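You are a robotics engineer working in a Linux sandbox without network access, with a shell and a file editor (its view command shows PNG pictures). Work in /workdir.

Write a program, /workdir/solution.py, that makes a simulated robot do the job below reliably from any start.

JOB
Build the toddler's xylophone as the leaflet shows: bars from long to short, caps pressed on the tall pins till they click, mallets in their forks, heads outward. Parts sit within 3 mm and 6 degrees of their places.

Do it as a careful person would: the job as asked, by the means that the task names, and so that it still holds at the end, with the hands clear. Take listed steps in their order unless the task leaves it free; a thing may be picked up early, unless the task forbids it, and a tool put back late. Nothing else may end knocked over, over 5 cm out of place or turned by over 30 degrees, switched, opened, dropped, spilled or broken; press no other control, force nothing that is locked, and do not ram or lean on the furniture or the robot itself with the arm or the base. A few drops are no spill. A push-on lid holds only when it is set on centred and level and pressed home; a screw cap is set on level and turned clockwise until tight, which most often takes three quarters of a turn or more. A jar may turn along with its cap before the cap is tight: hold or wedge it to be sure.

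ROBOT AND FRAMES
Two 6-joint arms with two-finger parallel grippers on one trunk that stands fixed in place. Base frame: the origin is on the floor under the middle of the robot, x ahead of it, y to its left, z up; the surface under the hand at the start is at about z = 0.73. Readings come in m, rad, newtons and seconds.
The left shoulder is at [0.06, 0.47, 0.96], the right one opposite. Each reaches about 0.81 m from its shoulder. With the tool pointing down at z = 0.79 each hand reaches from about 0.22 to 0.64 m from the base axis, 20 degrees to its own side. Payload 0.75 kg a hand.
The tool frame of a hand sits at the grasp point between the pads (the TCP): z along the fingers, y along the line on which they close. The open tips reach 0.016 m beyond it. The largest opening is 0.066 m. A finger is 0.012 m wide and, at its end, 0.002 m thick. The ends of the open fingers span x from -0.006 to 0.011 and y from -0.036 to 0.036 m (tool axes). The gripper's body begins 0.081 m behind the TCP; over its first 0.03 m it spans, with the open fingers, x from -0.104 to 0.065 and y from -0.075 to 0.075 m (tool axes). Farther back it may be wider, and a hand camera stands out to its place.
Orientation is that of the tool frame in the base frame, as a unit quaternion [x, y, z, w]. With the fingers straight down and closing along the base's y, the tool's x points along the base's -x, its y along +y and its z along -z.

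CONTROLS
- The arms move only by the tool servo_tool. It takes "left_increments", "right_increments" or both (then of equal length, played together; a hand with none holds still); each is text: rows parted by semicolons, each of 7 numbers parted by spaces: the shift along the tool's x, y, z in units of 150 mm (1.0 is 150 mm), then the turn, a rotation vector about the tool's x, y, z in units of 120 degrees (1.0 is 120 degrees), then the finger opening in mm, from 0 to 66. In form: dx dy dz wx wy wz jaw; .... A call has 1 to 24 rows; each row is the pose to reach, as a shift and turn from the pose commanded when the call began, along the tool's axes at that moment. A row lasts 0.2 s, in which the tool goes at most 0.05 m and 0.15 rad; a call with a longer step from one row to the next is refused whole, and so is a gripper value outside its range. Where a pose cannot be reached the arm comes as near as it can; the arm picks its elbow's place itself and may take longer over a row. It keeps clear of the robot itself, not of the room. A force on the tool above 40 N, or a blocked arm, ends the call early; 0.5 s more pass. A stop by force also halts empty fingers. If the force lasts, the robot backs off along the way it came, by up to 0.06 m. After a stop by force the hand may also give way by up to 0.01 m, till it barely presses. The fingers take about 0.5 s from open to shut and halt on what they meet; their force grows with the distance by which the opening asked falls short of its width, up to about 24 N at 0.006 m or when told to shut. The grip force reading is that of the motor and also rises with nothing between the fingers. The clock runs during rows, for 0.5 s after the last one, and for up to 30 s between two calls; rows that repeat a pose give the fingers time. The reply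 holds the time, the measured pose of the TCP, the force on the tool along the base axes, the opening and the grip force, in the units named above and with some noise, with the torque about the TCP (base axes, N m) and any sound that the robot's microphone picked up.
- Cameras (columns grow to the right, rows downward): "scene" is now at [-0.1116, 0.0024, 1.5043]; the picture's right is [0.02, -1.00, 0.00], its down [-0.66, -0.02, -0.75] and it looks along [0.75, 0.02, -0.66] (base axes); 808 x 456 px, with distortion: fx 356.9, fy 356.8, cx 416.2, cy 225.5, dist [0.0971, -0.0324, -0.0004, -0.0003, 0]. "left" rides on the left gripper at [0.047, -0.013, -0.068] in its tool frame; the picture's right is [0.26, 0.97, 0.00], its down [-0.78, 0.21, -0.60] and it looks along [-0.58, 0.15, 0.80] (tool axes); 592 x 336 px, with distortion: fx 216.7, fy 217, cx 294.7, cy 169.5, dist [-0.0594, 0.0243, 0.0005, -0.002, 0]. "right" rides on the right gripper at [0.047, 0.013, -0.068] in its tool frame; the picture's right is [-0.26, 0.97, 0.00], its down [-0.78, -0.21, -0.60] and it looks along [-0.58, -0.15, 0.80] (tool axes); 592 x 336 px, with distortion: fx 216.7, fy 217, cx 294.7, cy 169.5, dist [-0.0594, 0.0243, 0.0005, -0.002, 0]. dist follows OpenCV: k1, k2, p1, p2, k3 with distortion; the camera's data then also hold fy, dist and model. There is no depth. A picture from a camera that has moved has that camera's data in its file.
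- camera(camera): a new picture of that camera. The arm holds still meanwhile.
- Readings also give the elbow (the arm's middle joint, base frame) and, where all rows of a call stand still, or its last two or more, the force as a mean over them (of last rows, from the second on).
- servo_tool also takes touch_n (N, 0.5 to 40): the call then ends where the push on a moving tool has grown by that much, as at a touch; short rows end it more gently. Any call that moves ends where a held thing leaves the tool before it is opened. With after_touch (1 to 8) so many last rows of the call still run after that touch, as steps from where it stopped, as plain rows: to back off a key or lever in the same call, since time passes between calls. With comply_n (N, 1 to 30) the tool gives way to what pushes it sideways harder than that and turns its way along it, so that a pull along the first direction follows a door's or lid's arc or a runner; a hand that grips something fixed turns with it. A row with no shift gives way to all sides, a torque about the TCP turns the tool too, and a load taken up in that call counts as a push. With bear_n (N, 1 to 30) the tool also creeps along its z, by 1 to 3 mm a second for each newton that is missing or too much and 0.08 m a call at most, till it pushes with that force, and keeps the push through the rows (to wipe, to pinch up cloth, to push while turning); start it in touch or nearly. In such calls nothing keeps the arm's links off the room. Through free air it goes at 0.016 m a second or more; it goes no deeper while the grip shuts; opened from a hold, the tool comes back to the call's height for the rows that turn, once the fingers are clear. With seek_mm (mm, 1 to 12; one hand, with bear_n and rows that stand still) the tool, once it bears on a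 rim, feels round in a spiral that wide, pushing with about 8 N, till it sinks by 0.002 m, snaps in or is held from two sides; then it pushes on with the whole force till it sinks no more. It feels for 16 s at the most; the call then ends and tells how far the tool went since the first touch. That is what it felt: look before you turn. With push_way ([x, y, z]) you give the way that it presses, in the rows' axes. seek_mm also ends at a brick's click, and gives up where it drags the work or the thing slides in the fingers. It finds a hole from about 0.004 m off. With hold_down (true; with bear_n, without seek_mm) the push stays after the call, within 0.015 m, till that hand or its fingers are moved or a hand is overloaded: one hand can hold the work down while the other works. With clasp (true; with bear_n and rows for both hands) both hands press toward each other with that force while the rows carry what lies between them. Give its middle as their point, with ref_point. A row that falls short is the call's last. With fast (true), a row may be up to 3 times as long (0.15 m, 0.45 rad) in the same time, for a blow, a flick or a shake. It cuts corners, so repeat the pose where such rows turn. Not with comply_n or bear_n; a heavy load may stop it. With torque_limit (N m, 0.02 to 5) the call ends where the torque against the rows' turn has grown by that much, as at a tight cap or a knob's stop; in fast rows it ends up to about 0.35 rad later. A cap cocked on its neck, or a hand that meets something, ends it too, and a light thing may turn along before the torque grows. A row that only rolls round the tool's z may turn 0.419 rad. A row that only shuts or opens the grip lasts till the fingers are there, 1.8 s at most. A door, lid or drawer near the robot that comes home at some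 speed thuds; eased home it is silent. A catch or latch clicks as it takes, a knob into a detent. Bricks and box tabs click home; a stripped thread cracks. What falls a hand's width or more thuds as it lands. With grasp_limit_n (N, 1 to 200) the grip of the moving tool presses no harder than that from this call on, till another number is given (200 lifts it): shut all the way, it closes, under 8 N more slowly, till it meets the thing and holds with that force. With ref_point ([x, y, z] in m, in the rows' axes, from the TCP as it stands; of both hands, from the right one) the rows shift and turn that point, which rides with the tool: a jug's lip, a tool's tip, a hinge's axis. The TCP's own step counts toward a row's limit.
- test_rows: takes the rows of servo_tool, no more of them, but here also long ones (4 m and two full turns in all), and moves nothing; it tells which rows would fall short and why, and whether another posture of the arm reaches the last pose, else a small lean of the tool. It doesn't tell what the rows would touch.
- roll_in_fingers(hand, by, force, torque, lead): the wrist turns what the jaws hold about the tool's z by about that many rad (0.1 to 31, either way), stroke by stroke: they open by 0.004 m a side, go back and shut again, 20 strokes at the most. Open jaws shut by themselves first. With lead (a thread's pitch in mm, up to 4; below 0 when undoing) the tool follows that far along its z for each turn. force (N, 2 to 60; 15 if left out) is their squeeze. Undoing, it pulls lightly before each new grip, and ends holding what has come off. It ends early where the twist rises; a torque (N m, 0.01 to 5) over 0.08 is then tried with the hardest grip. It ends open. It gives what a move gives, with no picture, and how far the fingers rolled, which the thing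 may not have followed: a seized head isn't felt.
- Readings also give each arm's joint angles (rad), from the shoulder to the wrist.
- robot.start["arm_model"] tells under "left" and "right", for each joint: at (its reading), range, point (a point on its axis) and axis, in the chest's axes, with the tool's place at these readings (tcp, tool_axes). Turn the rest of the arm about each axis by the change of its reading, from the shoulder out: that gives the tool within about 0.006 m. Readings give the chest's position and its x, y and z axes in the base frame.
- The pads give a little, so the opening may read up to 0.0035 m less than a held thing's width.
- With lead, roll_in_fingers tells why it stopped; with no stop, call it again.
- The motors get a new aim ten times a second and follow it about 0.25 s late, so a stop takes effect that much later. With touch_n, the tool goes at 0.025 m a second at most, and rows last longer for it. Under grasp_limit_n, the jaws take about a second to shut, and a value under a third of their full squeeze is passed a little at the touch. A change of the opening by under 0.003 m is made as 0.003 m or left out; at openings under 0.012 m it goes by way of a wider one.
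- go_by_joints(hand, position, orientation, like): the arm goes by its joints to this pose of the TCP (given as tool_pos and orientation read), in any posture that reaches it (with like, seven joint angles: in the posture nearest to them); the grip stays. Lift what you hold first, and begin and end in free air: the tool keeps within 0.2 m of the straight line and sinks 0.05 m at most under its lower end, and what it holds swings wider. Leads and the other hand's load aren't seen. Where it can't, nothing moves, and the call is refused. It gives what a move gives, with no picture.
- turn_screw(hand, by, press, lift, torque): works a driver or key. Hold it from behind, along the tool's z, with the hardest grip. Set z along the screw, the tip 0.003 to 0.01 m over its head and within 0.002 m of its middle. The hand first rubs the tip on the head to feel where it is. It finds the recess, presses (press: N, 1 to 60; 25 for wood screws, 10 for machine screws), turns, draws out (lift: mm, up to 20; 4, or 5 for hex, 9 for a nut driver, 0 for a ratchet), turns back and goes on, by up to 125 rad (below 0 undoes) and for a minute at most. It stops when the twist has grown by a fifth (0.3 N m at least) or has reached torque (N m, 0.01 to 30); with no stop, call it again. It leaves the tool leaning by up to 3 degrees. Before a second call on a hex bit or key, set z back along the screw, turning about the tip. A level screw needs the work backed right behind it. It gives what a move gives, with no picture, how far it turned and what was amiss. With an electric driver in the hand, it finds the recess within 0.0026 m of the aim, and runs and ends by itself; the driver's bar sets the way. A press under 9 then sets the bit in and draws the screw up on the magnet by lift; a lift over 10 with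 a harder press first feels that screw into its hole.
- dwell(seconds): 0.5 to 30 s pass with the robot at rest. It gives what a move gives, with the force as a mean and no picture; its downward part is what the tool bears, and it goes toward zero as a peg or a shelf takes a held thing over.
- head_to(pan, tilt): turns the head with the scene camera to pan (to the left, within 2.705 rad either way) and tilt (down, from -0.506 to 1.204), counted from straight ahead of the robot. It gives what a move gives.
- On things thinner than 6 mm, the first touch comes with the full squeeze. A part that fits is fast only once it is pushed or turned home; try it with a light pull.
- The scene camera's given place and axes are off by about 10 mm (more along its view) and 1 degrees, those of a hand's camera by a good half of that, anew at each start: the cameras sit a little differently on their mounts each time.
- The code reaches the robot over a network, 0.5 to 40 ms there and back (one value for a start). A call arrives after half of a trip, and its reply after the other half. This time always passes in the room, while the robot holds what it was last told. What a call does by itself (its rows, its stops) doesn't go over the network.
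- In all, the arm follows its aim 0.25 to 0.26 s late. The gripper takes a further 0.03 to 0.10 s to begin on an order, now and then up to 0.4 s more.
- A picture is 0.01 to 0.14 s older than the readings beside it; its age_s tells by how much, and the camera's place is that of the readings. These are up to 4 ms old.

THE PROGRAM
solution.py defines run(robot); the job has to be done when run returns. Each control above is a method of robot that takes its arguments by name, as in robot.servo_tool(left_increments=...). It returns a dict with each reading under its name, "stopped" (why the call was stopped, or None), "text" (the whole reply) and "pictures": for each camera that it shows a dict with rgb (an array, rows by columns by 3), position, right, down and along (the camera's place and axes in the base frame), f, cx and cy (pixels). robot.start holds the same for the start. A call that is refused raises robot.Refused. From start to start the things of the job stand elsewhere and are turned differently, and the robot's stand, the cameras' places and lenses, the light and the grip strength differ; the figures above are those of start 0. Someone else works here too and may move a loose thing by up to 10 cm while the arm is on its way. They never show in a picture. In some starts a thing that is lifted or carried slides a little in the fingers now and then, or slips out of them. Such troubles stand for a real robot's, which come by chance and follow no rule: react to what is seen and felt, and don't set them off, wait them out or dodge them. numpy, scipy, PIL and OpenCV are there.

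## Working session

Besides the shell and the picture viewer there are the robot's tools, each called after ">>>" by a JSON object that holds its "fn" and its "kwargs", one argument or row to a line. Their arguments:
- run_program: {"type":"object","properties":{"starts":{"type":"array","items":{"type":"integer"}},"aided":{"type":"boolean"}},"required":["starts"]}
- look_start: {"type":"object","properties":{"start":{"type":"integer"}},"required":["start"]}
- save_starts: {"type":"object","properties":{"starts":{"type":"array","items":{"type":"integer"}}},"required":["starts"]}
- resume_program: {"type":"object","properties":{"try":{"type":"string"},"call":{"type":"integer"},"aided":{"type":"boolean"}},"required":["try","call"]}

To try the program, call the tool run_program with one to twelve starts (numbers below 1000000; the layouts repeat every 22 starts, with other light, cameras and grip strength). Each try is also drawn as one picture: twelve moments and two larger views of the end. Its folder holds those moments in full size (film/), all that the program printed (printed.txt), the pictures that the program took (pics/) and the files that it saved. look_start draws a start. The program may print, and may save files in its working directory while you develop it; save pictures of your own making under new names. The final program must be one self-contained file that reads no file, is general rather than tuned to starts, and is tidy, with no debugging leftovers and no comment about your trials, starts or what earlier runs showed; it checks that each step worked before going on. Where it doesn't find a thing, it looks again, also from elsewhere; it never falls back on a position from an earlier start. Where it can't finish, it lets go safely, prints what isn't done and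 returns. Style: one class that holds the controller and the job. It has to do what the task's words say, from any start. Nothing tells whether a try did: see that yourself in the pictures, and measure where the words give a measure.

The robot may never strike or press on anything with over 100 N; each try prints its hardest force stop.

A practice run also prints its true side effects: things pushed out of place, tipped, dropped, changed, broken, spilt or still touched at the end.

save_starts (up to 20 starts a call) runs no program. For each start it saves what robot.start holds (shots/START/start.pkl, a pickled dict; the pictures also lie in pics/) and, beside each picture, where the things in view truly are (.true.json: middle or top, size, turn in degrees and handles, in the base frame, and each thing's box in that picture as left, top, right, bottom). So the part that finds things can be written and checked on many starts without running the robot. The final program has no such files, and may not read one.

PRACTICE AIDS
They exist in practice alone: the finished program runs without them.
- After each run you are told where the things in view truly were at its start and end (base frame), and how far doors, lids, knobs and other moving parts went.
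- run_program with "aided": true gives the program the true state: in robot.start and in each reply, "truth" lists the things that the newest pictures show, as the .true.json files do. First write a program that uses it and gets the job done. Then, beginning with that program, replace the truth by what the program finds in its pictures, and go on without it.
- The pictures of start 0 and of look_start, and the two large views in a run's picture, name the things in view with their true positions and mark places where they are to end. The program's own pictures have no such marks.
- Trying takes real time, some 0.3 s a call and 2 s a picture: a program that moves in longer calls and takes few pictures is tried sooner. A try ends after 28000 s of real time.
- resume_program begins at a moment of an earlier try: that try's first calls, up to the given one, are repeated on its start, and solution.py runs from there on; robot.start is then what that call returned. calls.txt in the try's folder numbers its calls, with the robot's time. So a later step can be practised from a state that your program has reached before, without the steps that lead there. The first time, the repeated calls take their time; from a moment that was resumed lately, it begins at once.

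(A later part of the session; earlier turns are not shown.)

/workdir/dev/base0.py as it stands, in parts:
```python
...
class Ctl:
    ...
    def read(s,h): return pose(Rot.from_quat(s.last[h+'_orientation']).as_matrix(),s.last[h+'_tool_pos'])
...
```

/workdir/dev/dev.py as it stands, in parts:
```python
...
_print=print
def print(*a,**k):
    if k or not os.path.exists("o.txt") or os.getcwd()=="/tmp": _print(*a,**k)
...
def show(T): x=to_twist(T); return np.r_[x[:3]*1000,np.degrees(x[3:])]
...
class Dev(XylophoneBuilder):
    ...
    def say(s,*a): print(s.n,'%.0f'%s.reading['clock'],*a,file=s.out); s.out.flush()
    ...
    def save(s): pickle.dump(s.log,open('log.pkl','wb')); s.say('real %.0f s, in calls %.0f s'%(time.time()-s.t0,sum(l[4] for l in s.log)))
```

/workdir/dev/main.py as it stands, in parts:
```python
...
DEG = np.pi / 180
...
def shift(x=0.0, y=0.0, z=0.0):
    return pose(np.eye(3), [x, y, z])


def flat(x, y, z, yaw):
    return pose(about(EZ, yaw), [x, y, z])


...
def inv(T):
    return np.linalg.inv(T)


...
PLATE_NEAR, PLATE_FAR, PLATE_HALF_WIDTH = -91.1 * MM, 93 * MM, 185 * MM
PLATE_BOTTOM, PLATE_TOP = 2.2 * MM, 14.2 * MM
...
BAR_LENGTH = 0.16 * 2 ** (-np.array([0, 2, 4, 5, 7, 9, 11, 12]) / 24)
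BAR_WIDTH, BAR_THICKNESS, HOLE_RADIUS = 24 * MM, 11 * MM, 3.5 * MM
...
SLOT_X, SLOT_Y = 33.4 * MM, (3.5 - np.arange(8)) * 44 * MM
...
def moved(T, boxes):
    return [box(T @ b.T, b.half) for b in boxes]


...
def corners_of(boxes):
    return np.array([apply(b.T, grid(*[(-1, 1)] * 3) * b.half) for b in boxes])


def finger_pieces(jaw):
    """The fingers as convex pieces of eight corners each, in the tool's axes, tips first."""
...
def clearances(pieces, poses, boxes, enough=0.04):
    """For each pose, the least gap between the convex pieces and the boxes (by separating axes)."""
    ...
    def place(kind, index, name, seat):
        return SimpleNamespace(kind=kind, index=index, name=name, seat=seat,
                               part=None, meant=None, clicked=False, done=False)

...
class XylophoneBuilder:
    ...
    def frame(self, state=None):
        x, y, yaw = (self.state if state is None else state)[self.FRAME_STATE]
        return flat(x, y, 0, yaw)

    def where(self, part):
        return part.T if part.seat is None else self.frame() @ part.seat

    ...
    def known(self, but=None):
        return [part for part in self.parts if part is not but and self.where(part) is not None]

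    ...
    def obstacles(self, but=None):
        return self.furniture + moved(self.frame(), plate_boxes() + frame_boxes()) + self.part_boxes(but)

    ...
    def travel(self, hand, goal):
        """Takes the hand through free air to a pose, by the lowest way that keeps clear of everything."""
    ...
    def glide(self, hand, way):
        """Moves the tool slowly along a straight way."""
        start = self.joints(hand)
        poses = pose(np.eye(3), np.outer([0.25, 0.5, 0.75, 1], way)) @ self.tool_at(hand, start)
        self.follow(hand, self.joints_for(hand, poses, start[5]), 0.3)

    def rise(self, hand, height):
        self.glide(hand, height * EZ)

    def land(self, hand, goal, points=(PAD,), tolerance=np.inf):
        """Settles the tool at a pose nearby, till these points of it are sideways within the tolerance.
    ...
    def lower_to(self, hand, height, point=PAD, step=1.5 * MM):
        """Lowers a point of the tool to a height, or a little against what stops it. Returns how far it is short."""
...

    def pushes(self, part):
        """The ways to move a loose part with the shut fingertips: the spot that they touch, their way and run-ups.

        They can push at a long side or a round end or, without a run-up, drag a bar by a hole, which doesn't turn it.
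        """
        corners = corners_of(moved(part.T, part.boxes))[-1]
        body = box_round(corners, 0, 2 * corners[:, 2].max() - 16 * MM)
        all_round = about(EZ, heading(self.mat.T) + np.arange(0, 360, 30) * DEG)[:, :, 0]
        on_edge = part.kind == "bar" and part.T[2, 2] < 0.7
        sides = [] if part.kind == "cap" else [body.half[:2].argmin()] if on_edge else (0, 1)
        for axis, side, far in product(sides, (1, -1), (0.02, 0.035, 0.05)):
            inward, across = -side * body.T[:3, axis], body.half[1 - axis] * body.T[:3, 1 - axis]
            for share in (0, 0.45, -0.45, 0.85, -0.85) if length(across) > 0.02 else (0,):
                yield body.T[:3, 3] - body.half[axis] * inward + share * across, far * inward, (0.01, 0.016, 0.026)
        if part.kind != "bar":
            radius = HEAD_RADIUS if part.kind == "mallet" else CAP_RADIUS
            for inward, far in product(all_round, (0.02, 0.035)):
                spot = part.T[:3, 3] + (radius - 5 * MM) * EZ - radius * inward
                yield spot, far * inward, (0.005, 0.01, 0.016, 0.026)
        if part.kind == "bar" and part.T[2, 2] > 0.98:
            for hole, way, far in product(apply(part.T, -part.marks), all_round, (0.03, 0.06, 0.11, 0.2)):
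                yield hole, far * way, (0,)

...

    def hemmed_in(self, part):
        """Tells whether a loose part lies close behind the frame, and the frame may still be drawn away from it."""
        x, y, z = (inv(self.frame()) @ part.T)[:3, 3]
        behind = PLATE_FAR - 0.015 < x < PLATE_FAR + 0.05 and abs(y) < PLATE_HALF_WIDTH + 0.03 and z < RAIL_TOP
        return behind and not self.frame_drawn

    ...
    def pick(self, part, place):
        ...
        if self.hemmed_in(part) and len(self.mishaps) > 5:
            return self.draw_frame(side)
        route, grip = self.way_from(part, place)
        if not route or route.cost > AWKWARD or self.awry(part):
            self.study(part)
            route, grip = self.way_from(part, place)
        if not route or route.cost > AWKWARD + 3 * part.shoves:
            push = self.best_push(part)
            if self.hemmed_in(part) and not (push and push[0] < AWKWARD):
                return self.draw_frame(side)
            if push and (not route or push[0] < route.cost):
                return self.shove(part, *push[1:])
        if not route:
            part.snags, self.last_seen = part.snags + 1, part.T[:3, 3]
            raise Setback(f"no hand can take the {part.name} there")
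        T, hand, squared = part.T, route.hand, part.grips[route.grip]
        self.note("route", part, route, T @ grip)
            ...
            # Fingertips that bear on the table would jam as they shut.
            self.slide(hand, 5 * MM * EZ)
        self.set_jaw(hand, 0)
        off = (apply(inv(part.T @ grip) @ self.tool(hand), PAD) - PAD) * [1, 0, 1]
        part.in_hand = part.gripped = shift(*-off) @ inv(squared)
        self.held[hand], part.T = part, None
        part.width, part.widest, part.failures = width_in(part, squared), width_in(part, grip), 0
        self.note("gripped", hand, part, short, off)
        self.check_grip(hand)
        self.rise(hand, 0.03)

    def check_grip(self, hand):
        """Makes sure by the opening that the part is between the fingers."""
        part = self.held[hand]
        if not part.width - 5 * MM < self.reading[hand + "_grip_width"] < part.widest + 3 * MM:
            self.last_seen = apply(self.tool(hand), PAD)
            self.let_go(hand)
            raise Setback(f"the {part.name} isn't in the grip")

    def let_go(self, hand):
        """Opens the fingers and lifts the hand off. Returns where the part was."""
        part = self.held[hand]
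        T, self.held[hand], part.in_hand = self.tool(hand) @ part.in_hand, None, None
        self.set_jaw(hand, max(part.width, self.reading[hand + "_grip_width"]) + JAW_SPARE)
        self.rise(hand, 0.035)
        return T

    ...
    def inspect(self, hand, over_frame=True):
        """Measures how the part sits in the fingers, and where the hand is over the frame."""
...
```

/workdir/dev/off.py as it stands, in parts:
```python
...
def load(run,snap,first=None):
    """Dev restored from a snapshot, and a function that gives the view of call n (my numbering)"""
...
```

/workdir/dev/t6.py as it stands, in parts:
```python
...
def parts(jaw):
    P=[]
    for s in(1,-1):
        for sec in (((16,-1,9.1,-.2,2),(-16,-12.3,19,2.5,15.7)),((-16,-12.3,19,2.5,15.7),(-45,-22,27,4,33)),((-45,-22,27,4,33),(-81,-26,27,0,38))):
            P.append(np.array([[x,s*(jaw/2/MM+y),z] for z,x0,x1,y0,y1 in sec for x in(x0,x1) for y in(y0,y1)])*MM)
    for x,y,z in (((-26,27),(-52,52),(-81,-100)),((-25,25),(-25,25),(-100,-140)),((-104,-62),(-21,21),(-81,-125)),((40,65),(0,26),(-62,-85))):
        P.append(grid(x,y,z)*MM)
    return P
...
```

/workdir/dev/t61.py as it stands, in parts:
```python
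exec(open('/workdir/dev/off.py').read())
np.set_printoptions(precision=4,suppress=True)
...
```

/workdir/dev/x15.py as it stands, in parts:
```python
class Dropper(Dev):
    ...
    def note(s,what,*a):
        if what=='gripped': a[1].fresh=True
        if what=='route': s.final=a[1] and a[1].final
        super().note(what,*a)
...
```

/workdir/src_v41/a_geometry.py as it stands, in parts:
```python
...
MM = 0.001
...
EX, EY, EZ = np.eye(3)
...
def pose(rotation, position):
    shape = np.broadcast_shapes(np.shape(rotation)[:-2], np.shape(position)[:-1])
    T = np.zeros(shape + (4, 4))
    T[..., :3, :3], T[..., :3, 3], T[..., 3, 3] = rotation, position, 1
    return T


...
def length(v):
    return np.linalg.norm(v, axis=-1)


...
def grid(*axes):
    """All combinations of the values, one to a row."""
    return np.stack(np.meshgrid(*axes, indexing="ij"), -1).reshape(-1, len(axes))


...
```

View /workdir/v/calls.png

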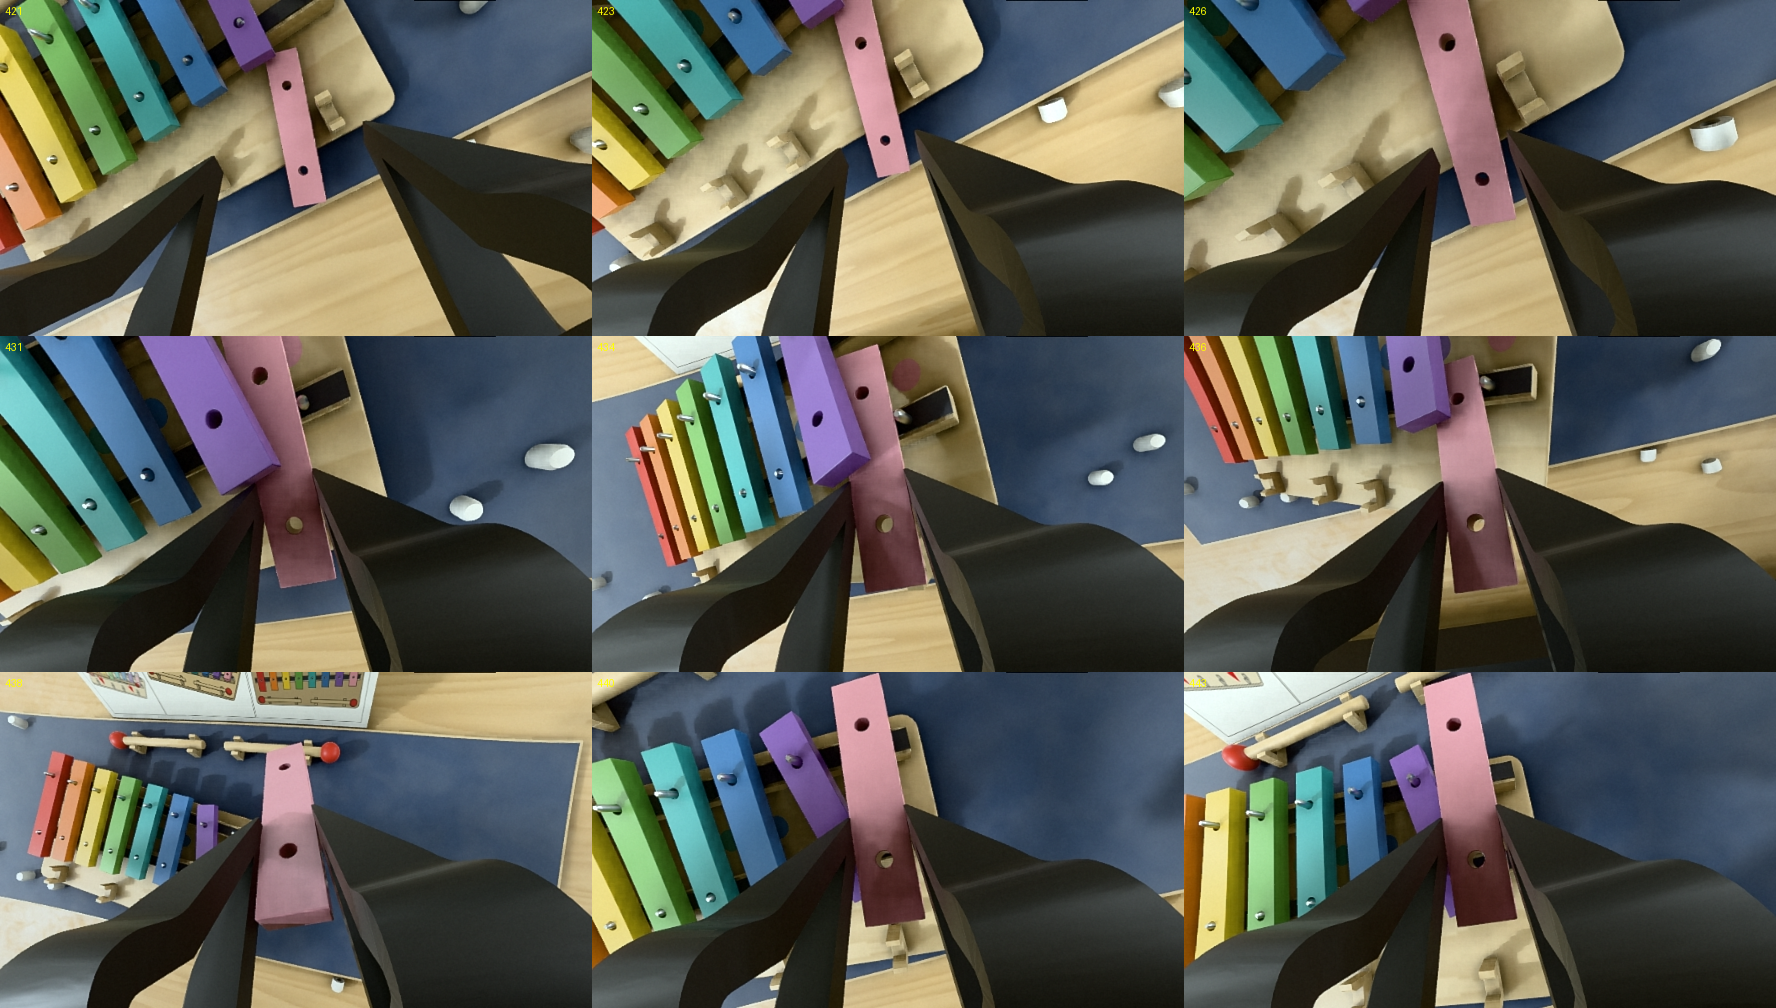

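```bash
cd /workdir && cat src/d_control.py
```

```text
# ---------------------------------------------------------------- the controller and the job

# Where the left hand goes to look: azimuth and tilt in degrees, then x, y and z. The right one mirrors it.
FRAME_LOOKOUTS = ((0, 36, 0.50, 0.08, 0.20), (0, 36, 0.53, 0.07, 0.12),
                  (-5, 50, 0.45, 0.10, 0.14), (-15, 15, 0.50, 0.14, 0.15))
PARKING = (5, 30, 0.36, 0.35, 0.26)
SIDE_LOOKOUTS = ((0, 36, 0.57, 0.30, 0.21), (-15, 45, 0.64, 0.38, 0.19), (30, 36, 0.52, 0.48, 0.22), PARKING)
PATIENCE = 3        # setbacks with a part in the hand before it is put down and taken anew
AWKWARD = 8         # the cost of a route above which a part is better pushed elsewhere first
FRAME_DRAW = 0.04   # how far the frame may be drawn toward the robot, once, to get at a part behind it


class Setback(Exception):
    """A step didn't work out; the job looks at things afresh and goes on."""


class XylophoneBuilder:
    # What is estimated: for each arm its joint offsets, its base's place and its camera's mount,
    # and then the frame's x, y and heading.
    ARM_STATE = {"left": slice(0, 15), "right": slice(15, 30)}
    FRAME_STATE = slice(30, 33)
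    ARM_DOUBT = np.r_[np.array([2, 2, 2, 3.5, 3.5, 3.5]) * DEG, np.array([2, 2, 6]) * MM,
                      [0.5 * MM] * 3, [0.3 * DEG] * 3]
    FRAME_DOUBT = np.array([0.03, 0.03, 5 * DEG])

    def __init__(self, robot):
        self.robot = robot
        self.reading = robot.start
        self.command = {hand: self.joints(hand) for hand in HANDS}
        self.jaw = {hand: 66 * MM for hand in HANDS}
        # How far each joint's command leads it when the joint has turned back and when it has turned forth.
        self.trails = {hand: np.array([[-6, -33, -22, -7, -5, -7], [6, -7, -4, 7, 4, 7]]) * 0.001 for hand in HANDS}
        self.correction = {hand: np.eye(4) for hand in HANDS}
        self.anchored = {hand: False for hand in HANDS}
        self.held = {hand: None for hand in HANDS}
        self.mount = dict(MOUNT)
        self.balance = {hand: np.ones(3) for hand in HANDS}
        self.state = np.r_[np.zeros(30), 0.5, 0, 0]
        self.doubt = np.diag(np.r_[self.ARM_DOUBT, self.ARM_DOUBT, self.FRAME_DOUBT] ** 2)
        self.mat = box(shift(0.55, 0, TABLE), [0.2, 0.5, -TABLE])
        self.furniture = [TRUNK_PLATE, leaflet_box(self.mat)]
        self.last_seen = None
        self.frame_drawn = False
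        self.mishaps = []       # the tool's poses at the setbacks and pushes for the present place
        self.places = new_places()
        self.parts = [new_part(place.kind, place.index if place.kind == "bar" else None) for place in self.places]

    # ------------------------------------------------------------ where things are

    def joints(self, hand):
        """The joint angles as the motors read them, made finer by the reading of the tool's pose."""
        q = np.delete(self.reading[hand + "_joint angles"], 2) * joint_signs(hand) + JOINT_ZERO
        axes = Rotation.from_quat(self.reading[hand + "_orientation"]).as_matrix()
        read = pose(axes, self.reading[hand + "_tool_pos"])
        misses = to_twist(inv(read) @ forward(hand, q + 1e-6 * np.eye(7, 6, -1))) * np.repeat([12, 1], 3)
        slopes = (misses[1:] - misses[0]).T / 1e-6
        return q - np.linalg.solve(slopes.T @ slopes + np.eye(6), slopes.T @ misses[0])

    def tool_at(self, hand, q, state=None):
        """Where the tool truly is when the motors read q."""
        arm = (self.state if state is None else state)[self.ARM_STATE[hand]]
        return shift(*(arm[6:9] - MAT_HEIGHT * EZ)) @ forward(hand, q + arm[:6])

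    def joints_for(self, hand, T, near=0.0):
        """What the motors read when the tool is at T, with the wrist rolled to within half a turn of `near`."""
        arm = self.state[self.ARM_STATE[hand]]
        q = inverse(hand, shift(*(MAT_HEIGHT * EZ - arm[6:9])) @ T)
        out_of_reach = q[..., 2] <= 0
        q = q - arm[:6]
        q[..., 2] = np.where(out_of_reach, np.minimum(q[..., 2], 0), q[..., 2])
        q[..., 5] = near + (q[..., 5] - near + np.pi) % (2 * np.pi) - np.pi
        return q

    def tool(self, hand):
        return self.correction[hand] @ self.tool_at(hand, self.joints(hand))

    def camera_mount(self, hand, state=None):
        return from_twist((self.state if state is None else state)[self.ARM_STATE[hand]][9:]) @ self.mount[hand]

    def frame(self, state=None):
        x, y, yaw = (self.state if state is None else state)[self.FRAME_STATE]
        return flat(x, y, 0, yaw)

    def where(self, part):
        return part.T if part.seat is None else self.frame() @ part.seat

    def floor(self, spot):
        """The height of what a loose thing lies on there."""
        x, y, _ = apply(inv(self.frame()), np.r_[spot[:2], 0])
        if PLATE_NEAR < x < PLATE_FAR + PLATE_TAPER * y and abs(y) < PLATE_HALF_WIDTH:
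            return PLATE_TOP
        return 0.0 if (abs(apply(inv(self.mat.T), np.r_[spot[:2], 0])) < self.mat.half)[:2].all() else TABLE

    def on_frame(self, spot):
        return self.floor(spot) == PLATE_TOP

    def awry(self, part):
        """Tells whether this is a bar that lies on the frame or on its edge. Its height is hard to see from nearby."""
        return part.kind == "bar" and bool(self.on_frame(part.T[:3, 3]) or abs(part.T[2, 2]) < 0.9)

    def floor_boxes(self):
        return [box(shift(0.5, 0, TABLE - 0.05), [1, 1, 0.05]), self.mat]

    def known(self, but=None):
        return [part for part in self.parts if part is not but and self.where(part) is not None]

    def part_boxes(self, but=None):
        return [b for part in self.known(but) for b in moved(self.where(part), part.boxes)]

    def obstacles(self, but=None):
        return self.furniture + moved(self.frame(), plate_boxes() + frame_boxes()) + self.part_boxes(but)

    def surroundings(self, part, sunk=1.5 * MM):
        """What a hand that holds the part must keep clear of. The fingers may touch the table."""
        return self.obstacles(part) + moved(shift(z=-sunk), self.floor_boxes())

    # ------------------------------------------------------------ moving

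    def call(self, control, **arguments):
        try:
            reply = getattr(self.robot, control)(**arguments)
        except self.robot.Refused as refusal:
            raise Setback(f"{control} was refused: {refusal}") from None
        if "left_tool_pos" in reply:
            self.reading = reply
        self.listen(str(reply.get("heard", "")))
        if reply.get("stopped") or "out of reach" in reply["text"]:
            # A stop leaves both arms commanded to where they are.
            for hand in HANDS:
                self.command[hand], self.anchored[hand] = self.joints(hand), False
            raise Setback(f"a move was cut short: {reply.get('stopped') or 'out of reach'}")
        return reply

    def listen(self, sounds):
        """A cap snaps as it goes home, and pops if it comes off again. It is the one that a hand is at."""
        if "snap" in sounds or "pop" in sounds:
            tips = apply(inv(self.frame()), [apply(self.tool(hand), PAD) for hand in HANDS])
            gaps = [length(tips - place.seat[:3, 3]).min() if place.kind == "cap" else np.inf for place in self.places]
            if min(gaps) < 0.05:
                self.places[np.argmin(gaps)].clicked = sounds.rfind("snap") > sounds.rfind("pop")

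    def move(self, hand, rows):
        """Plays joint commands, one to a row."""
        rows = np.vstack([self.command[hand], np.clip(rows, JOINT_LOW - JOINT_SPARE, JOINT_HIGH + JOINT_SPARE)])
        rows = np.vstack([np.linspace(a, b, 2 + int(share / 2.4))[1:]
                          for a, b, share in zip(rows, rows[1:], stride(forward(hand, rows)))])
        for first in range(0, len(rows), 24):
            poses = forward(hand, np.vstack([self.command[hand], rows[first:first + 24]]))
            steps = to_twist(inv(poses[0]) @ poses[1:]) / np.repeat([0.15, 120 * DEG], 3)
            text = "; ".join(" ".join(f"{v:.6f}" for v in step) + f" {self.jaw[hand] / MM:.1f}" for step in steps)
            self.call("servo_tool", **{hand + "_increments": text}, fast=bool(stride(poses).max() > 0.98))
            self.command[hand] = rows[first:first + 24][-1].copy()

    def set_jaw(self, hand, opening):
        self.jaw[hand] = opening
        self.move(hand, [self.command[hand]])

    def anchor(self, hand):
        """Gives the arm an absolute command, so that the increments that follow count from a known pose."""
        q = self.command[hand]
        T = forward(hand, q)
        like = (q - JOINT_ZERO) * joint_signs(hand)
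        with suppress(Setback):
            self.call("go_by_joints", hand=hand, position=T[:3, 3].tolist(), like=np.insert(like, 2, 0).tolist(),
                      orientation=Rotation.from_matrix(T[:3, :3]).as_quat().tolist())
            self.anchored[hand] = True

    def follow(self, hand, waypoints, pace):
        """Runs through joint readings, leading each joint by its trail. Pace 1 is 0.2 m a second."""
        corners = np.vstack([self.joints(hand), waypoints])
        at = np.linspace(0, len(corners) - 1, 40 * len(corners))
        path = np.stack([np.interp(at, np.arange(len(corners)), column) for column in corners.T], -1)
        effort = np.maximum(stride(forward(hand, path)) / 0.85, abs(np.diff(path, axis=0)).max(1) / 0.2) / pace
        done = np.r_[0, np.cumsum(effort + 1e-9)]
        ramp = np.ones(1)
        while ramp.sum() < done[-1] or (pace > 1 and len(ramp) < 3):
            count = np.arange(len(ramp) + 1) + 1
            ramp = np.minimum(1, np.minimum(count, count[::-1]) / (1 + pace))
        marks = np.r_[0, np.cumsum(ramp)] / ramp.sum() * done[-1]
        path = np.stack([np.interp(marks, done, column) for column in path.T], -1)
        back, forth = self.trails[hand][:, None] * sagging(path)
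        lead, rows = np.clip(self.command[hand] - path[0], back[0], forth[0]), []
        for k in range(1, len(path)):
            way = (path[k] - path[k - 1]) * len(path)
            lead = np.where(way > 0.0005, forth[k], np.where(way < -0.0005, back[k], lead))
            if k == 1 and abs(path[0] + lead - self.command[hand])[:3].max() > 0.004:
                rows.append(path[0] + lead)
            rows.append(path[k] + lead)
        self.move(hand, rows + rows[-1:])

    def travel(self, hand, goal):
        """Takes the hand through free air to a pose, by the lowest way that keeps clear of everything."""
        if not self.anchored[hand]:
            self.anchor(hand)
        self.correction[hand] = np.eye(4)
        start, end = self.joints(hand), np.clip(self.joints_for(hand, goal), JOINT_LOW, JOINT_HIGH)
        part, boxes = self.held[hand], self.floor_boxes() + self.obstacles()
        opening = max(self.jaw[hand], self.reading[hand + "_grip_width"])
        pieces = np.concatenate([finger_pieces(opening), body_pieces(hand)])
        if part:
            pieces = np.concatenate([pieces, corners_of(moved(part.in_hand, part.boxes))])
        ends = clearances(pieces, self.tool_at(hand, np.array([start, end])), boxes)
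        ways = []
        for height in (0, 0.03, 0.06, 0.1, 0.15, 0.21):
            corners = np.array([start, raised(hand, start, height), raised(hand, end, height), end])
            path = np.vstack([np.linspace(a, b, n) for a, b, n in zip(corners, corners[1:], (4, 30, 4))])
            poses = self.tool_at(hand, path)
            wanted = np.minimum(0.025, np.min([gap - 2 * MM + 0.1 * length(poses[:, :3, 3] - T[:3, 3])
                                               for gap, T in zip(ends, poses[[0, -1]])], 0))
            ways.append(((clearances(pieces, poses, boxes) - wanted).min(), corners))
            if ways[-1][0] >= 0:
                break
        self.follow(hand, max(ways, key=lambda way: way[0])[1][1:], 1.3 if part else 2.0)

    def park(self, hand):
        if length(self.tool(hand)[:3, 3] - lookout(hand, PARKING)[:3, 3]) > 0.05:
            self.travel(hand, lookout(hand, PARKING))

    def glide(self, hand, way):
        """Moves the tool slowly along a straight way."""
        start = self.joints(hand)
        poses = pose(np.eye(3), np.outer([0.25, 0.5, 0.75, 1], way)) @ self.tool_at(hand, start)
        self.follow(hand, self.joints_for(hand, poses, start[5]), 0.3)

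    def rise(self, hand, height):
        self.glide(hand, height * EZ)

    def land(self, hand, goal, points=(PAD,), tolerance=np.inf):
        """Settles the tool at a pose nearby, till these points of it are sideways within the tolerance.

        The joints stick, so small corrections are lost. Each attempt therefore swings them all back
        and ends with the same move from above, which also leaves them ready to go on downward.
        """
        goal_read = inv(self.correction[hand]) @ goal
        wanted, above = self.joints_for(hand, np.array([goal_read, shift(z=0.04) @ goal_read]), self.joints(hand)[5])
        swing = np.copysign(np.maximum(abs(above - wanted), [0.022, 0.055, 0.035, 0.028, 0.028, 0.028]), above - wanted)
        way, scale = (np.int8(swing < 0), np.arange(6)), sagging(wanted)
        for attempt in range(6):
            aim = wanted + self.trails[hand][way] * scale
            self.move(hand, aim + np.outer([0.7, 1, 1, 0.7, 0.45, 0.25, 0.1, 0, 0], swing))
            lead = np.clip((self.command[hand] - self.joints(hand)) / scale, -0.06, 0.03)
            self.trails[hand][way] += (0.4 if attempt else 0.7) * (lead - self.trails[hand][way])
            miss = apply(self.tool(hand), points) - apply(goal, points)
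            near = length(miss[:, :2]).max() < tolerance * (1 + 0.15 * attempt)
            if near and abs(miss[:, 2]).max() < 3 * MM + tolerance:
                break

    def slide(self, hand, way, step=1.5 * MM):
        """Moves the command along a straight way."""
        start = self.joints(hand)
        spots = np.linspace(np.zeros(3), way, 2 + int(length(way) / step))
        path = self.joints_for(hand, pose(np.eye(3), spots) @ self.tool_at(hand, start), start[5])
        self.move(hand, self.command[hand] + path[1:] - path[0])

    def lower_to(self, hand, height, point=PAD, step=1.5 * MM):
        """Lowers a point of the tool to a height, or a little against what stops it. Returns how far it is short."""
        short = apply(self.tool(hand), point)[2] - height
        for attempt in range(3):
            if short < 0.8 * MM or (attempt and self.reading[hand + "_contact_force"][2] > 12):
                break
            self.slide(hand, -EZ * (min(short, 3 * MM) if attempt else short), step)
            short = apply(self.tool(hand), point)[2] - height
        return short

    def press(self, hand, place, forces):
        """Presses straight down with these forces in turn, till the cap of the place clicks.

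        The joints are soft, so each is commanded ahead by as much as its share of the force bends it.
        """
        heights = apply(forward(hand, self.joints(hand) + 1e-6 * np.eye(7, 6, -1)), [PAD])[:, 0, 2]
        give = (heights[0] - heights[1:]) / 1e-6 / JOINT_STIFFNESS
        lead, height = self.command[hand] - self.joints(hand), apply(self.tool(hand), PAD)[2]

        def bear(force):
            self.move(hand, np.linspace(self.command[hand], self.joints(hand) + lead + force * give, 4)[[1, 2, 3, 3]])

        self.doubt[self.FRAME_STATE, self.FRAME_STATE] += np.diag([1.5 * MM, 1.5 * MM, 0.3 * DEG]) ** 2
        for force in forces:
            bear(force)
            felt, sunk = self.reading[hand + "_contact_force"][2], height - apply(self.tool(hand), PAD)[2]
            self.note("press", force, self.reading[hand + "_contact_force"], sunk * 1000)
            if place.clicked or felt > 33 or sunk > 9 * MM:
                break
        bear(0)

    # ------------------------------------------------------------ looking

    def look(self, hand):
        picture = self.call("camera", camera=hand)["pictures"][hand]
        view = make_view(picture, self.tool(hand) @ self.camera_mount(hand), self.balance[hand])
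        view.hand, view.q, view.jaw = hand, self.joints(hand), self.reading[hand + "_grip_width"]
        self.cover_fingers(view)
        return view

    def look_from(self, hand, T):
        self.travel(hand, T)
        return self.look(hand)

    def cover_fingers(self, view):
        view.free[:] = 1
        for piece in finger_pieces(view.jaw):
            hide(view, apply(inv(self.camera_mount(view.hand)), piece))

    def find_mount(self, views):
        """Measures where a camera sits on its hand from the outline of the open fingers."""
        hand = views[0].hand
        views = [SimpleNamespace(**{**vars(view), "T": MOUNT[hand], "free": np.ones_like(view.free)}) for view in views]
        steps = np.arange(-16.5, 17, 1.5) * MM
        outline = partial(finger_outline, views[0].jaw)
        start = best_placements(views, outline, pose(np.eye(3), grid(steps, steps, steps)), blur=2)[0]
        fit = fit_outline(views, outline, np.eye(4), spread(5, 0.35), (5, 4, 3, 2, 1.5, 1.5), start)
        self.mount[hand] = inv(fit.T) @ MOUNT[hand]

    def sight_frame(self, view, search=False, least=0.5):
        """Fits the frame in a view and refines the estimates by it. Tells whether the frame was found."""
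        hand, arm, held = view.hand, self.ARM_STATE[view.hand], self.held[view.hand]
        for corners in corners_of(moved(inv(self.camera_mount(hand)) @ held.in_hand, held.boxes)) if held else ():
            hide(view, corners)

        def camera(state):
            return self.tool_at(hand, view.q, state) @ self.camera_mount(hand, state)

        view.T, frame = camera(self.state), self.frame()
        slopes = np.array([to_twist(inv(frame) @ view.T @ inv(camera(state)) @ self.frame(state))
                           for state in self.state + 1e-6 * np.eye(33)]).T / 1e-6
        play = slopes[:, arm][:, 9:] @ spread(0.6, 0.2) @ slopes[:, arm][:, 9:].T
        loosened = self.doubt + np.diag(np.r_[np.zeros(30), self.FRAME_DOUBT * (1 if search else 0.1)] ** 2)
        seated = [part for part in self.parts if part.seat is not None]
        outline = partial(frame_outline, [place.part for place in self.places if place.done])
        riding = frame_boxes() + [b for part in seated for b in moved(part.seat, part.boxes)]
        lying = [b for part in self.parts if part.T is not None for b in moved(part.T, part.boxes)]

        def fitted(start, doubt, reaches):
            return fit_outline([view], outline, frame, slopes @ doubt @ slopes.T + play, reaches, start,
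                               lying + moved(start, riding))

        fits = [fitted(frame, loosened, (4, 3, 2, 1.5))]
        if fits[0].share < 0.85:
            fits.append(fitted(fitted(frame, loosened, (10, 8, 6)).T, loosened, (4, 3, 2, 1.5)))
        if search and max(fit.share for fit in fits) < 0.8:
            steps = np.arange(-0.14, 0.141, 0.004)
            moves = grid(steps, steps, np.arange(-15, 16, 3) * DEG)
            for start in best_placements([view], outline, frame @ pose(about(EZ, moves[:, 2]), moves * [1, 1, 0]), 6):
                fits.append(fitted(fitted(start, loosened, (8, 6, 5)).T, loosened, (4, 3, 2, 1.5)))
        fit = max(fits, key=lambda fit: fit.count * fit.share ** 2)
        change = to_twist(inv(frame) @ fit.T)
        surprised = change @ np.linalg.solve(slopes @ self.doubt @ slopes.T + play + fit.covariance, change) > 40
        if fit.share < max(least, 0.65 * surprised) or fit.count < (100 if search else 50 if surprised else 15):
            return False
        if surprised:
            self.doubt = loosened
        fit, covariance = fitted(fit.T, self.doubt, (1.5,)), slopes @ self.doubt @ slopes.T + play
        gain = self.doubt @ slopes.T @ inv(covariance)
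        self.state = self.state + gain @ to_twist(inv(frame) @ fit.T)
        self.doubt = self.doubt - gain @ (covariance - fit.covariance) @ gain.T
        view.T = self.frame() @ inv(fit.T) @ view.T
        self.correction[hand] = view.T @ inv(camera(self.state))
        self.note("frame", view, fit)
        return True

    def note(self, *what):
        pass
```

```bash
cd /workdir && cp -r src src_v45 && sed -n 1,178p src/a_geometry.py | grep -n "^def \|^[A-Z_, ]* =" && python3 - <<'E'
import sys
sys.path.insert(0,'/workdir/dev'); from sub import *
sub('G','''        self.check_grip(hand)
        self.rise(hand, 0.03)

''','''        self.check_grip(hand)
        way = self.way_out(hand)
        if way.any():
            self.note("drawn out", part, way)
            self.glide(hand, way)
        self.rise(hand, 0.03)

''')
sub('G','''    def hemmed_in(self, part):''','''    def hemmed_in(self, part, within=0.05):''')
sub('G','''x < PLATE_FAR + 0.05 and''','''x < PLATE_FAR + within and''')
sub('G','''            if self.hemmed_in(part) and not (push''','''            if self.hemmed_in(part, 0.05 if route else 0.09) and not (push''')
sub('F','''    def pushes(self, part):''','''    def way_out(self, hand):
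        """The move that draws a part just gripped out from under the seated ones. Zeros if it can go straight up."""
        part, tool, margin = self.held[hand], self.tool(hand), 4 * MM
        own = corners_of(moved(part.in_hand, part.boxes))
        above = [b for other in self.known() if other.seat is not None for b in moved(self.where(other), other.boxes)]

        def gaps(pieces, starts, ends, boxes):
            paths = np.linspace(starts, ends, 9).reshape(-1, 3)
            return clearances(pieces, pose(np.eye(3), paths) @ tool, boxes, margin).reshape(9, -1)

        upward = gaps(own, 0, 0.045 * EZ, above) if above else np.zeros(1)
        if upward.min() > upward[0] - 1.5 * MM:
            return np.zeros(3)
        steps = np.arange(-48, 49, 6) * MM
        ways = grid(steps, steps, (3 * MM, 12 * MM, 24 * MM))
        outward = gaps(np.concatenate([own, finger_pieces(part.width)]), 0, ways, self.obstacles())
        tightness = outward[0] - outward.min(0) + margin - gaps(own, ways, ways + 0.045 * EZ, above).min(0)
        return ways[np.argmin(length(ways) + 15 * tightness)]

    def pushes(self, part):''')
E
cat dev/dev.py | sed -n 1,140p; cat dev/x15.py dev/x11.py dev/x9.py dev/mk.sh dev/final.sh
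```

```text
17:MM = 0.001
18:DEG = np.pi / 180
19:EX, EY, EZ = np.eye(3)
24:def turn(vector):
28:def about(axis, angle):
32:def pose(rotation, position):
34:    T = np.zeros(shape + (4, 4))
39:def shift(x=0.0, y=0.0, z=0.0):
43:def flat(x, y, z, yaw):
47:def heading(T):
51:def inv(T):
55:def apply(T, points):
60:def from_twist(x):
64:def to_twist(T):
68:def stride(poses):
74:def length(v):
78:def unit(v):
82:def grid(*axes):
87:def lack(value, ample):
92:def cheapest_few(costs, count):
97:def spread(millimetres, degrees):
102:def spread_in(R, millimetres, degrees):
108:def leaning(azimuth, tilt):
115:HANDS = ("left", "right")
116:SIDE = {"left": 1, "right": -1}
117:SHOULDER = {"left": np.array([0.06, 0.47, 0.96]), "right": np.array([0.06, -0.47, 0.96])}
118:UPPER_ARM, FOREARM, HAND_LENGTH = 0.3059, 0.3, 0.2
119:JOINT_LOW = np.array([-1.7, -1.0, 0.22, -2.2, 0.25, -3.0])
120:JOINT_HIGH = np.array([1.7, 1.40, 2.7, 2.2, 2.1, 3.0])
121:JOINT_SPARE = np.array([0.1, 0.014, 0.12, 0.3, 0.15, 0.04])      # beyond the working range, short of the stops
122:JOINT_STIFFNESS = np.array([280, 280, 250, 85, 70, 70])          # N m per rad
123:JOINT_ZERO = np.array([0, 0.1974, -0.1974, 0, 0, 0])
124:MOUNT = {"left": from_twist(np.r_[0.0474, -0.013, -0.0677, np.radians([-31.15, -23.96, 72.41])]),
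128:def joint_signs(hand):
132:def forward(hand, q):
141:def inverse(hand, T):
149:    R = about(EY, -shoulder - elbow) @ about(EZ, -waist) @ T[..., :3, :3]
154:def leeway(q):
159:def sagging(q):
166:def raised(hand, q, height):
168:    T = forward(hand, q)
175:def lookout(hand, spot):


import pickle, time, os, traceback, sys
_print=print
def print(*a,**k):
    if k or not os.path.exists("o.txt") or os.getcwd()=="/tmp": _print(*a,**k)
np.set_printoptions(linewidth=200,suppress=True,precision=1)
def show(T): x=to_twist(T); return np.r_[x[:3]*1000,np.degrees(x[3:])]
def pose_text(T):
    z=T[:3,2]; return '%s az %.0f tilt %.0f xz %.2f'%(T[:3,3]*1000,np.degrees(np.arctan2(z[1],z[0])),np.degrees(np.arccos(-z[2])),T[2,0])
def draw(v,outs,k=2,boxes=()):
    im=cv2.resize(np.uint8(np.clip(v.image[:,:,::-1],0,255)),None,fx=k,fy=k,interpolation=cv2.INTER_CUBIC)
    c,_=cv2.findContours(cv2.resize(v.free,None,fx=k,fy=k,interpolation=0),cv2.RETR_LIST,cv2.CHAIN_APPROX_NONE); cv2.drawContours(im,c,-1,(255,0,255),1)
    for o,T in outs:
        r,p,n=traced(v,o,T,boxes)
        for u in p[in_sight(v,p)]: cv2.circle(im,tuple(np.int32(np.round(((u+.5)*k-.5)*16))),16,(0,255,0),-1,cv2.LINE_AA,4)
    return im
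class Dev(XylophoneBuilder):
    def __init__(s,r):
        s.log=[]; s.out=open('o.txt','w'); s.n=0; s.t0=time.time(); os.makedirs('d',exist_ok=True); super().__init__(r)
    def say(s,*a): print(s.n,'%.0f'%s.reading['clock'],*a,file=s.out); s.out.flush()
    def call(s,c,**k):
        t=time.time(); r=super().call(c,**k); s.n+=1
        s.log.append((c,k,{a:b for a,b in r.items() if a!='pictures'},{h:s.command[h].copy() for h in HANDS},time.time()-t))
        if r.get('stopped') or 'out of reach' in r['text']: s.say('STOPPED',c,r['stopped'],[x for x in r['text'].split('\n') if 'reach' in x])
        for key in r:
            if not(key.startswith(('left','right','chest','head')) or key.startswith('stop') or key in('text','clock','pictures','taken','truth')): s.say('KEY',key,r[key])
        return r
    def look(s,h):
        v=super().look(h); v.n=s.n; v.truth=getattr(s,'truth',None); return v
    def pic(s,tag,v,outs,boxes=()):
        cv2.imwrite('d/%03d_%s.jpg'%(v.n,tag),draw(v,outs,2,boxes))
    def note(s,what,*a):
        if what=='frame':
            v,f=a; s.say('  frame',v.n,'%.2f %d'%(f.share,f.count),s.state[30:]*[1e3,1e3,57.3],'corr',(apply(s.correction[v.hand],v.T[:3,3]-.1*EZ)-v.T[:3,3]+.1*EZ)*1000,'sd',np.sqrt(np.diag(f.covariance))[:3]*1000)
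            if s.parts[0].seat is not None or any(s.held.values()): s.pic('frame',v,[(partial(frame_outline,[p.part for p in s.places if p.done]),s.frame())],s.blockers())
        elif what=='found': p,f=a; s.say('found',p.name,show(f.T),'%.2f %d'%(f.share,f.count))
        elif what=='route' and a[1] is None: s.say('no route')
        elif what=='route': p,r,T=a; s.say('route',p.name,r.hand,'final' if r.final else 'rest '+str(show(r.T)),'cost %.2f'%r.cost,pose_text(T),'lee %.2f'%leeway(s.joints_for(r.hand,T)))
        elif what=='check':
            v,p,f,b=a; s.say('  check',p.name,f and '%s d %s %.2f %d'%(show(f.T),(f.T-b)[:3,3]*1000,f.share,f.count)); s.pic('check',v,[(p.outline,f.T if f else b)])
        elif what=='gripped': h,p,short,off=a; s.say('  gripped w %.1f short %.1f'%(s.reading[h+'_grip_width']*1000,short*1000),off*1000)
        elif what=='held': v,p,f=a; s.say('  held d',(f.T-p.in_hand)[:3,3]*1000,np.degrees(Rotation.from_matrix(f.T[:3,:3]@p.in_hand[:3,:3].T).as_rotvec()),'%.2f %d'%(f.share,f.count)); s.pic('held',v,[(p.outline,f.T)])
        elif what=='shove': p,h,T,w,e=a; s.say('SHOVE',p.name,h,show(p.T),pose_text(T),'way',w*1000,'end',show(e))
        elif what=='lined': s.say('  lined',(a[0]*1000).ravel(),'%.1f'%np.degrees(a[1]))
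        elif what=='verify': v,p,f,m=a; s.say('  verify',p.name,(m*1000).ravel(),'%.2f %d'%(f.share,f.count)); s.pic('verify',v,[(p.outline,f.T)])
        else: s.say(what,*a)
    def snapshot(s,name):
        d={k:v for k,v in vars(s).items() if k not in('robot','out','log','reading','t0')}; K=('outline','grips','costs'); o=[[getattr(p,k) for k in K] for p in s.parts]
        for p in s.parts: p.outline=p.grips=p.costs=None
        os.makedirs('s',exist_ok=True); pickle.dump(d,open('s/%s_%d.pkl'%(name,s.n),'wb'))
        for p,f in zip(s.parts,o): p.outline,p.grips,p.costs=f
    def fill(s,place):
        s.snapshot('fill'); super().fill(place); s.say('DONE' if place.done else 'FAILED',place.name)
        s.fails=getattr(s,'fails',0)+(not place.done)
        if s.fails>=getattr(s,'most',2): raise ZeroDivisionError
    def recover(s):
        s.say('SETBACK',sys.exc_info()[1] if isinstance(sys.exc_info()[1],Setback) else 'EXC '+traceback.format_exc()); super().recover(); s.snapshot('setback')
    def review(s): s.say('REVIEW'); super().review(); s.say('undone',[p.name for p in s.places if p.part and not p.done])
    def restore(s,path):
        s._restore(path); s.furniture[0]=TRUNK_PLATE
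    def _restore(s,path):
        d=pickle.load(open(path,'rb')); fresh=s.parts; vars(s).update(d)
        for p,f in zip(s.parts,fresh):
            for k,v in vars(f).items():
                if k in('tumbles','outline','grips','costs','symmetries','rests','marks','boxes') or not hasattr(p,k): setattr(p,k,v)
        for p,f in zip(s.places,new_places()):
            for k,v in vars(f).items():
                if k=='seat' or not hasattr(p,k): setattr(p,k,v)
    def save(s): pickle.dump(s.log,open('log.pkl','wb')); s.say('real %.0f s, in calls %.0f s'%(time.time()-s.t0,sum(l[4] for l in s.log)))
class Dropper(Dev):
    P=dict(bar=.6,cap=0,mallet=0); most=1; drop_hand=None; quota=0
    def fill(s,place):
        if place.kind=='cap': raise ZeroDivisionError
        s.quota=int(np.random.random()<s.P[place.kind] and not getattr(place,'had',0)); place.had=1; super().fill(place)
    def dig_out(s,cap,place,spot): s.say('DIG',cap.T is not None and show(cap.T),spot*1000); super().dig_out(cap,place,spot); s.say('DUG',cap.T is not None and show(cap.T))
    def note(s,what,*a):
        if what=='gripped': a[1].fresh=True
        if what=='route': s.final=a[1] and a[1].final
        super().note(what,*a)
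    def travel(s,hand,goal):
        p=s.held[hand]
        if p and getattr(p,'fresh',0) and s.quota and s.final:
            if not s.anchored[hand]: s.anchor(hand)
            s.drop_hand=hand; s.quota=0
        if p: p.fresh=False
        super().travel(hand,goal)
    def call(s,c,**k):
        h=s.drop_hand
        if not(h and c=='servo_tool'): return super().call(c,**k)
        s.drop_hand=None; rows=k[h+'_increments'].split('; '); p=s.held[h]; n=len(rows)
        j=np.random.randint(max(1,int(.5*n)),max(n-2,int(.5*n)+2))
        k[h+'_increments']='; '.join(rows[:j]+[r.rsplit(' ',1)[0]+' %.1f'%(p.width*1000+8) for r in rows[j:j+2]])
        super().call(c,**k); s.command[h],s.anchored[h]=s.joints(h),False; s.set_jaw(h,0)
        raise Setback('DROP %s row %d of %d at %s'%(p.name,j,n,apply(inv(s.frame()),apply(s.tool(h),PAD))*1000))
def run(robot):
    np.random.seed(int(robot.start['pictures']['scene']['rgb'].sum())%2**31); s=Dropper(robot)
    try: s.run()
    except ZeroDivisionError: pass
    except Exception: s.say('EXC',traceback.format_exc()); _print('EXC')
    finally: s.save(); _print('undone',sum(not p.done for p in s.places))
class Dropper(Dev):
    P=dict(bar=.3,cap=.2,mallet=.8); most=1; drop_hand=None; quota=0
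    def fill(s,place):
        s.quota=int(np.random.random()<s.P[place.kind] and not getattr(place,'had',0)); place.had=1; super().fill(place)
    def dig_out(s,cap,place,spot): s.say('DIG',cap.T is not None and show(cap.T),spot*1000); super().dig_out(cap,place,spot); s.say('DUG',cap.T is not None and show(cap.T))
    def note(s,what,*a):
        if what=='gripped': a[1].fresh=True
        if what=='route': s.final=a[1] and a[1].final
        super().note(what,*a)
    def travel(s,hand,goal):
        p=s.held[hand]
        if p and getattr(p,'fresh',0) and s.quota and (s.final or np.random.random()<.3):
            if not s.anchored[hand]: s.anchor(hand)
            s.drop_hand=hand; s.quota=0
        if p: p.fresh=False
        super().travel(hand,goal)
    def call(s,c,**k):
        h=s.drop_hand
        if not(h and c=='servo_tool'): return super().call(c,**k)
        s.drop_hand=None; rows=k[h+'_increments'].split('; '); p=s.held[h]; n=len(rows)
        j=np.random.randint(1,max(n-2,2))
        k[h+'_increments']='; '.join(rows[:j]+[r.rsplit(' ',1)[0]+' %.1f'%(p.width*1000+8) for r in rows[j:j+2]])
        super().call(c,**k); s.command[h],s.anchored[h]=s.joints(h),False; s.set_jaw(h,0)
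        raise Setback('DROP %s row %d of %d at %s'%(p.name,j,n,apply(inv(s.frame()),apply(s.tool(h),PAD))*1000))
def run(robot):
    np.random.seed(int(robot.start['pictures']['scene']['rgb'].sum())%2**31); s=Dropper(robot)
    try: s.run()
    except ZeroDivisionError: pass
    except Exception: s.say('EXC',traceback.format_exc()); _print('EXC')
    finally: s.save(); _print('undone',sum(not p.done for p in s.places))
def run(robot):
    s=Dev(robot)
    try: s.run()
    except ZeroDivisionError: pass
    except Exception: s.say('EXC',traceback.format_exc()); _print('EXC')
    finally: s.save(); _print('undone',sum(not p.done for p in s.places))
#!/bin/bash
# builds solution.py from src/, with optional dev tails
cd /workdir; cat src/*.py > dev/main.py; cat dev/main.py "$@" > solution.py; python3 -m py_compile solution.py && wc -l solution.py
#!/bin/bash
# builds the clean solution.py from src/
cd /workdir; cat src/*.py | grep -v '^ *self\.note(' | python3 -c "
import sys; s=sys.stdin.read(); a='\n    def note(self, *what):\n        pass\n'; assert a in s; s=s.replace(a,''); assert 'note' not in s; sys.stdout.write(s)" > solution.py; python3 -m py_compile solution.py && wc -l solution.py; awk 'length>120{print NR": "length}' solution.py
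```

```bash
cd /workdir && cat src/*.py > dev/main.py && cat > dev/t64.py <<'E'
exec(open('/workdir/dev/off.py').read())
import time
np.set_printoptions(precision=1,suppress=True)
s,view=load('/workdir/runs/045_start146','/workdir/runs/045_start146/s/setback_399.pkl')
s.reading=s.L[428-s.n0-1][2]
p=s.parts[7]; s.held['right']=p; p.T=None; p.width=BAR_WIDTH
for dx in (0,-5,-9,-12,-16,10):
    T=flat(0.4435+dx*MM,-0.1452,0.0197,163.8*DEG); p.in_hand=inv(s.tool('right'))@T
    t=time.time(); print(dx,s.way_out('right')*1000,round(time.time()-t,2))
print(s.tool('right')[:3,3]*1000)
E
python3 dev/t64.py
cat > dev/x17.py <<'E'
class Tucker(Dev):
    """Slides the last bar, and one cap, under the near end of a seated bar before they are fetched"""
    most=1; tucked=()
    def deliver(s,hand,place,aside=False):
        p=s.held[hand]
        route=s.route(p,place,{hand:(inv(p.in_hand)[None],np.zeros(1))})
        if place.kind=='bar' and place.index in (3,7) and place.index not in s.tucked and route and route.final:
            s.tucked+=(place.index,); k=place.index-1
            yaw=np.random.uniform(-16,16)*DEG if k==6 else np.random.uniform(-5,5)*DEG
            if k==2: k=1
            deep=np.random.uniform(6,16)*MM
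            end=np.array([SLOT_X-BAR_LENGTH[k]/2+deep,SLOT_Y[k]+(np.random.uniform(-8,8)*MM if k==6 else -14*MM)])
            if k==6: yaw=abs(yaw)*-1*np.random.uniform(0,1)
            d=np.array([np.cos(yaw),np.sin(yaw)]); mid=end-d*BAR_LENGTH[place.index]/2
            T=s.frame()@flat(*mid,PLATE_TOP+BAR_THICKNESS/2,yaw)
            own=inv(s.frame())@route.T; T=T@pose(own[:3,:3],np.zeros(3))
            back=s.frame()[:3,:3]@np.r_[d,0]*(deep+12*MM); start=shift(*-back)@T
            s.say('TUCK',p.name,show(T),deep*1000)
            s.travel(hand,shift(z=0.04)@start@inv(p.in_hand)); s.inspect(hand)
            s.land(hand,shift(z=0.02)@start@inv(p.in_hand),tolerance=MM); s.lower_to(hand,T[2,3]+2*MM,p.in_hand[:3,3])
            s.glide(hand,back); s.lower_to(hand,T[2,3],p.in_hand[:3,3])
            there=s.let_go(hand); s.last_seen=there[:3,3]; p.T=None
            return
        super().deliver(hand,place,aside)
    def fill(s,place):
        if place.kind=='cap': raise ZeroDivisionError
        super().fill(place)
def run(robot):
    np.random.seed(int(robot.start['pictures']['scene']['rgb'].sum())%2**31); s=Tucker(robot)
    try: s.run()
    except ZeroDivisionError: pass
    except Exception: s.say('EXC',traceback.format_exc()); _print('EXC')
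    finally: s.save(); _print('undone',sum(not p.done for p in s.places))
E
dev/mk.sh dev/dev.py dev/x17.py
```

```text
0 [-18.   0.   3.] 0.33
-5 [-12.   0.   3.] 0.31
-9 [-6.  0.  3.] 0.29
-12 [-6.  0.  3.] 0.28
-16 [0. 0. 0.] 0.0
10 [-30.   0.   3.] 0.33
[ 420.9 -140.6   31.9]
2340 solution.py
```

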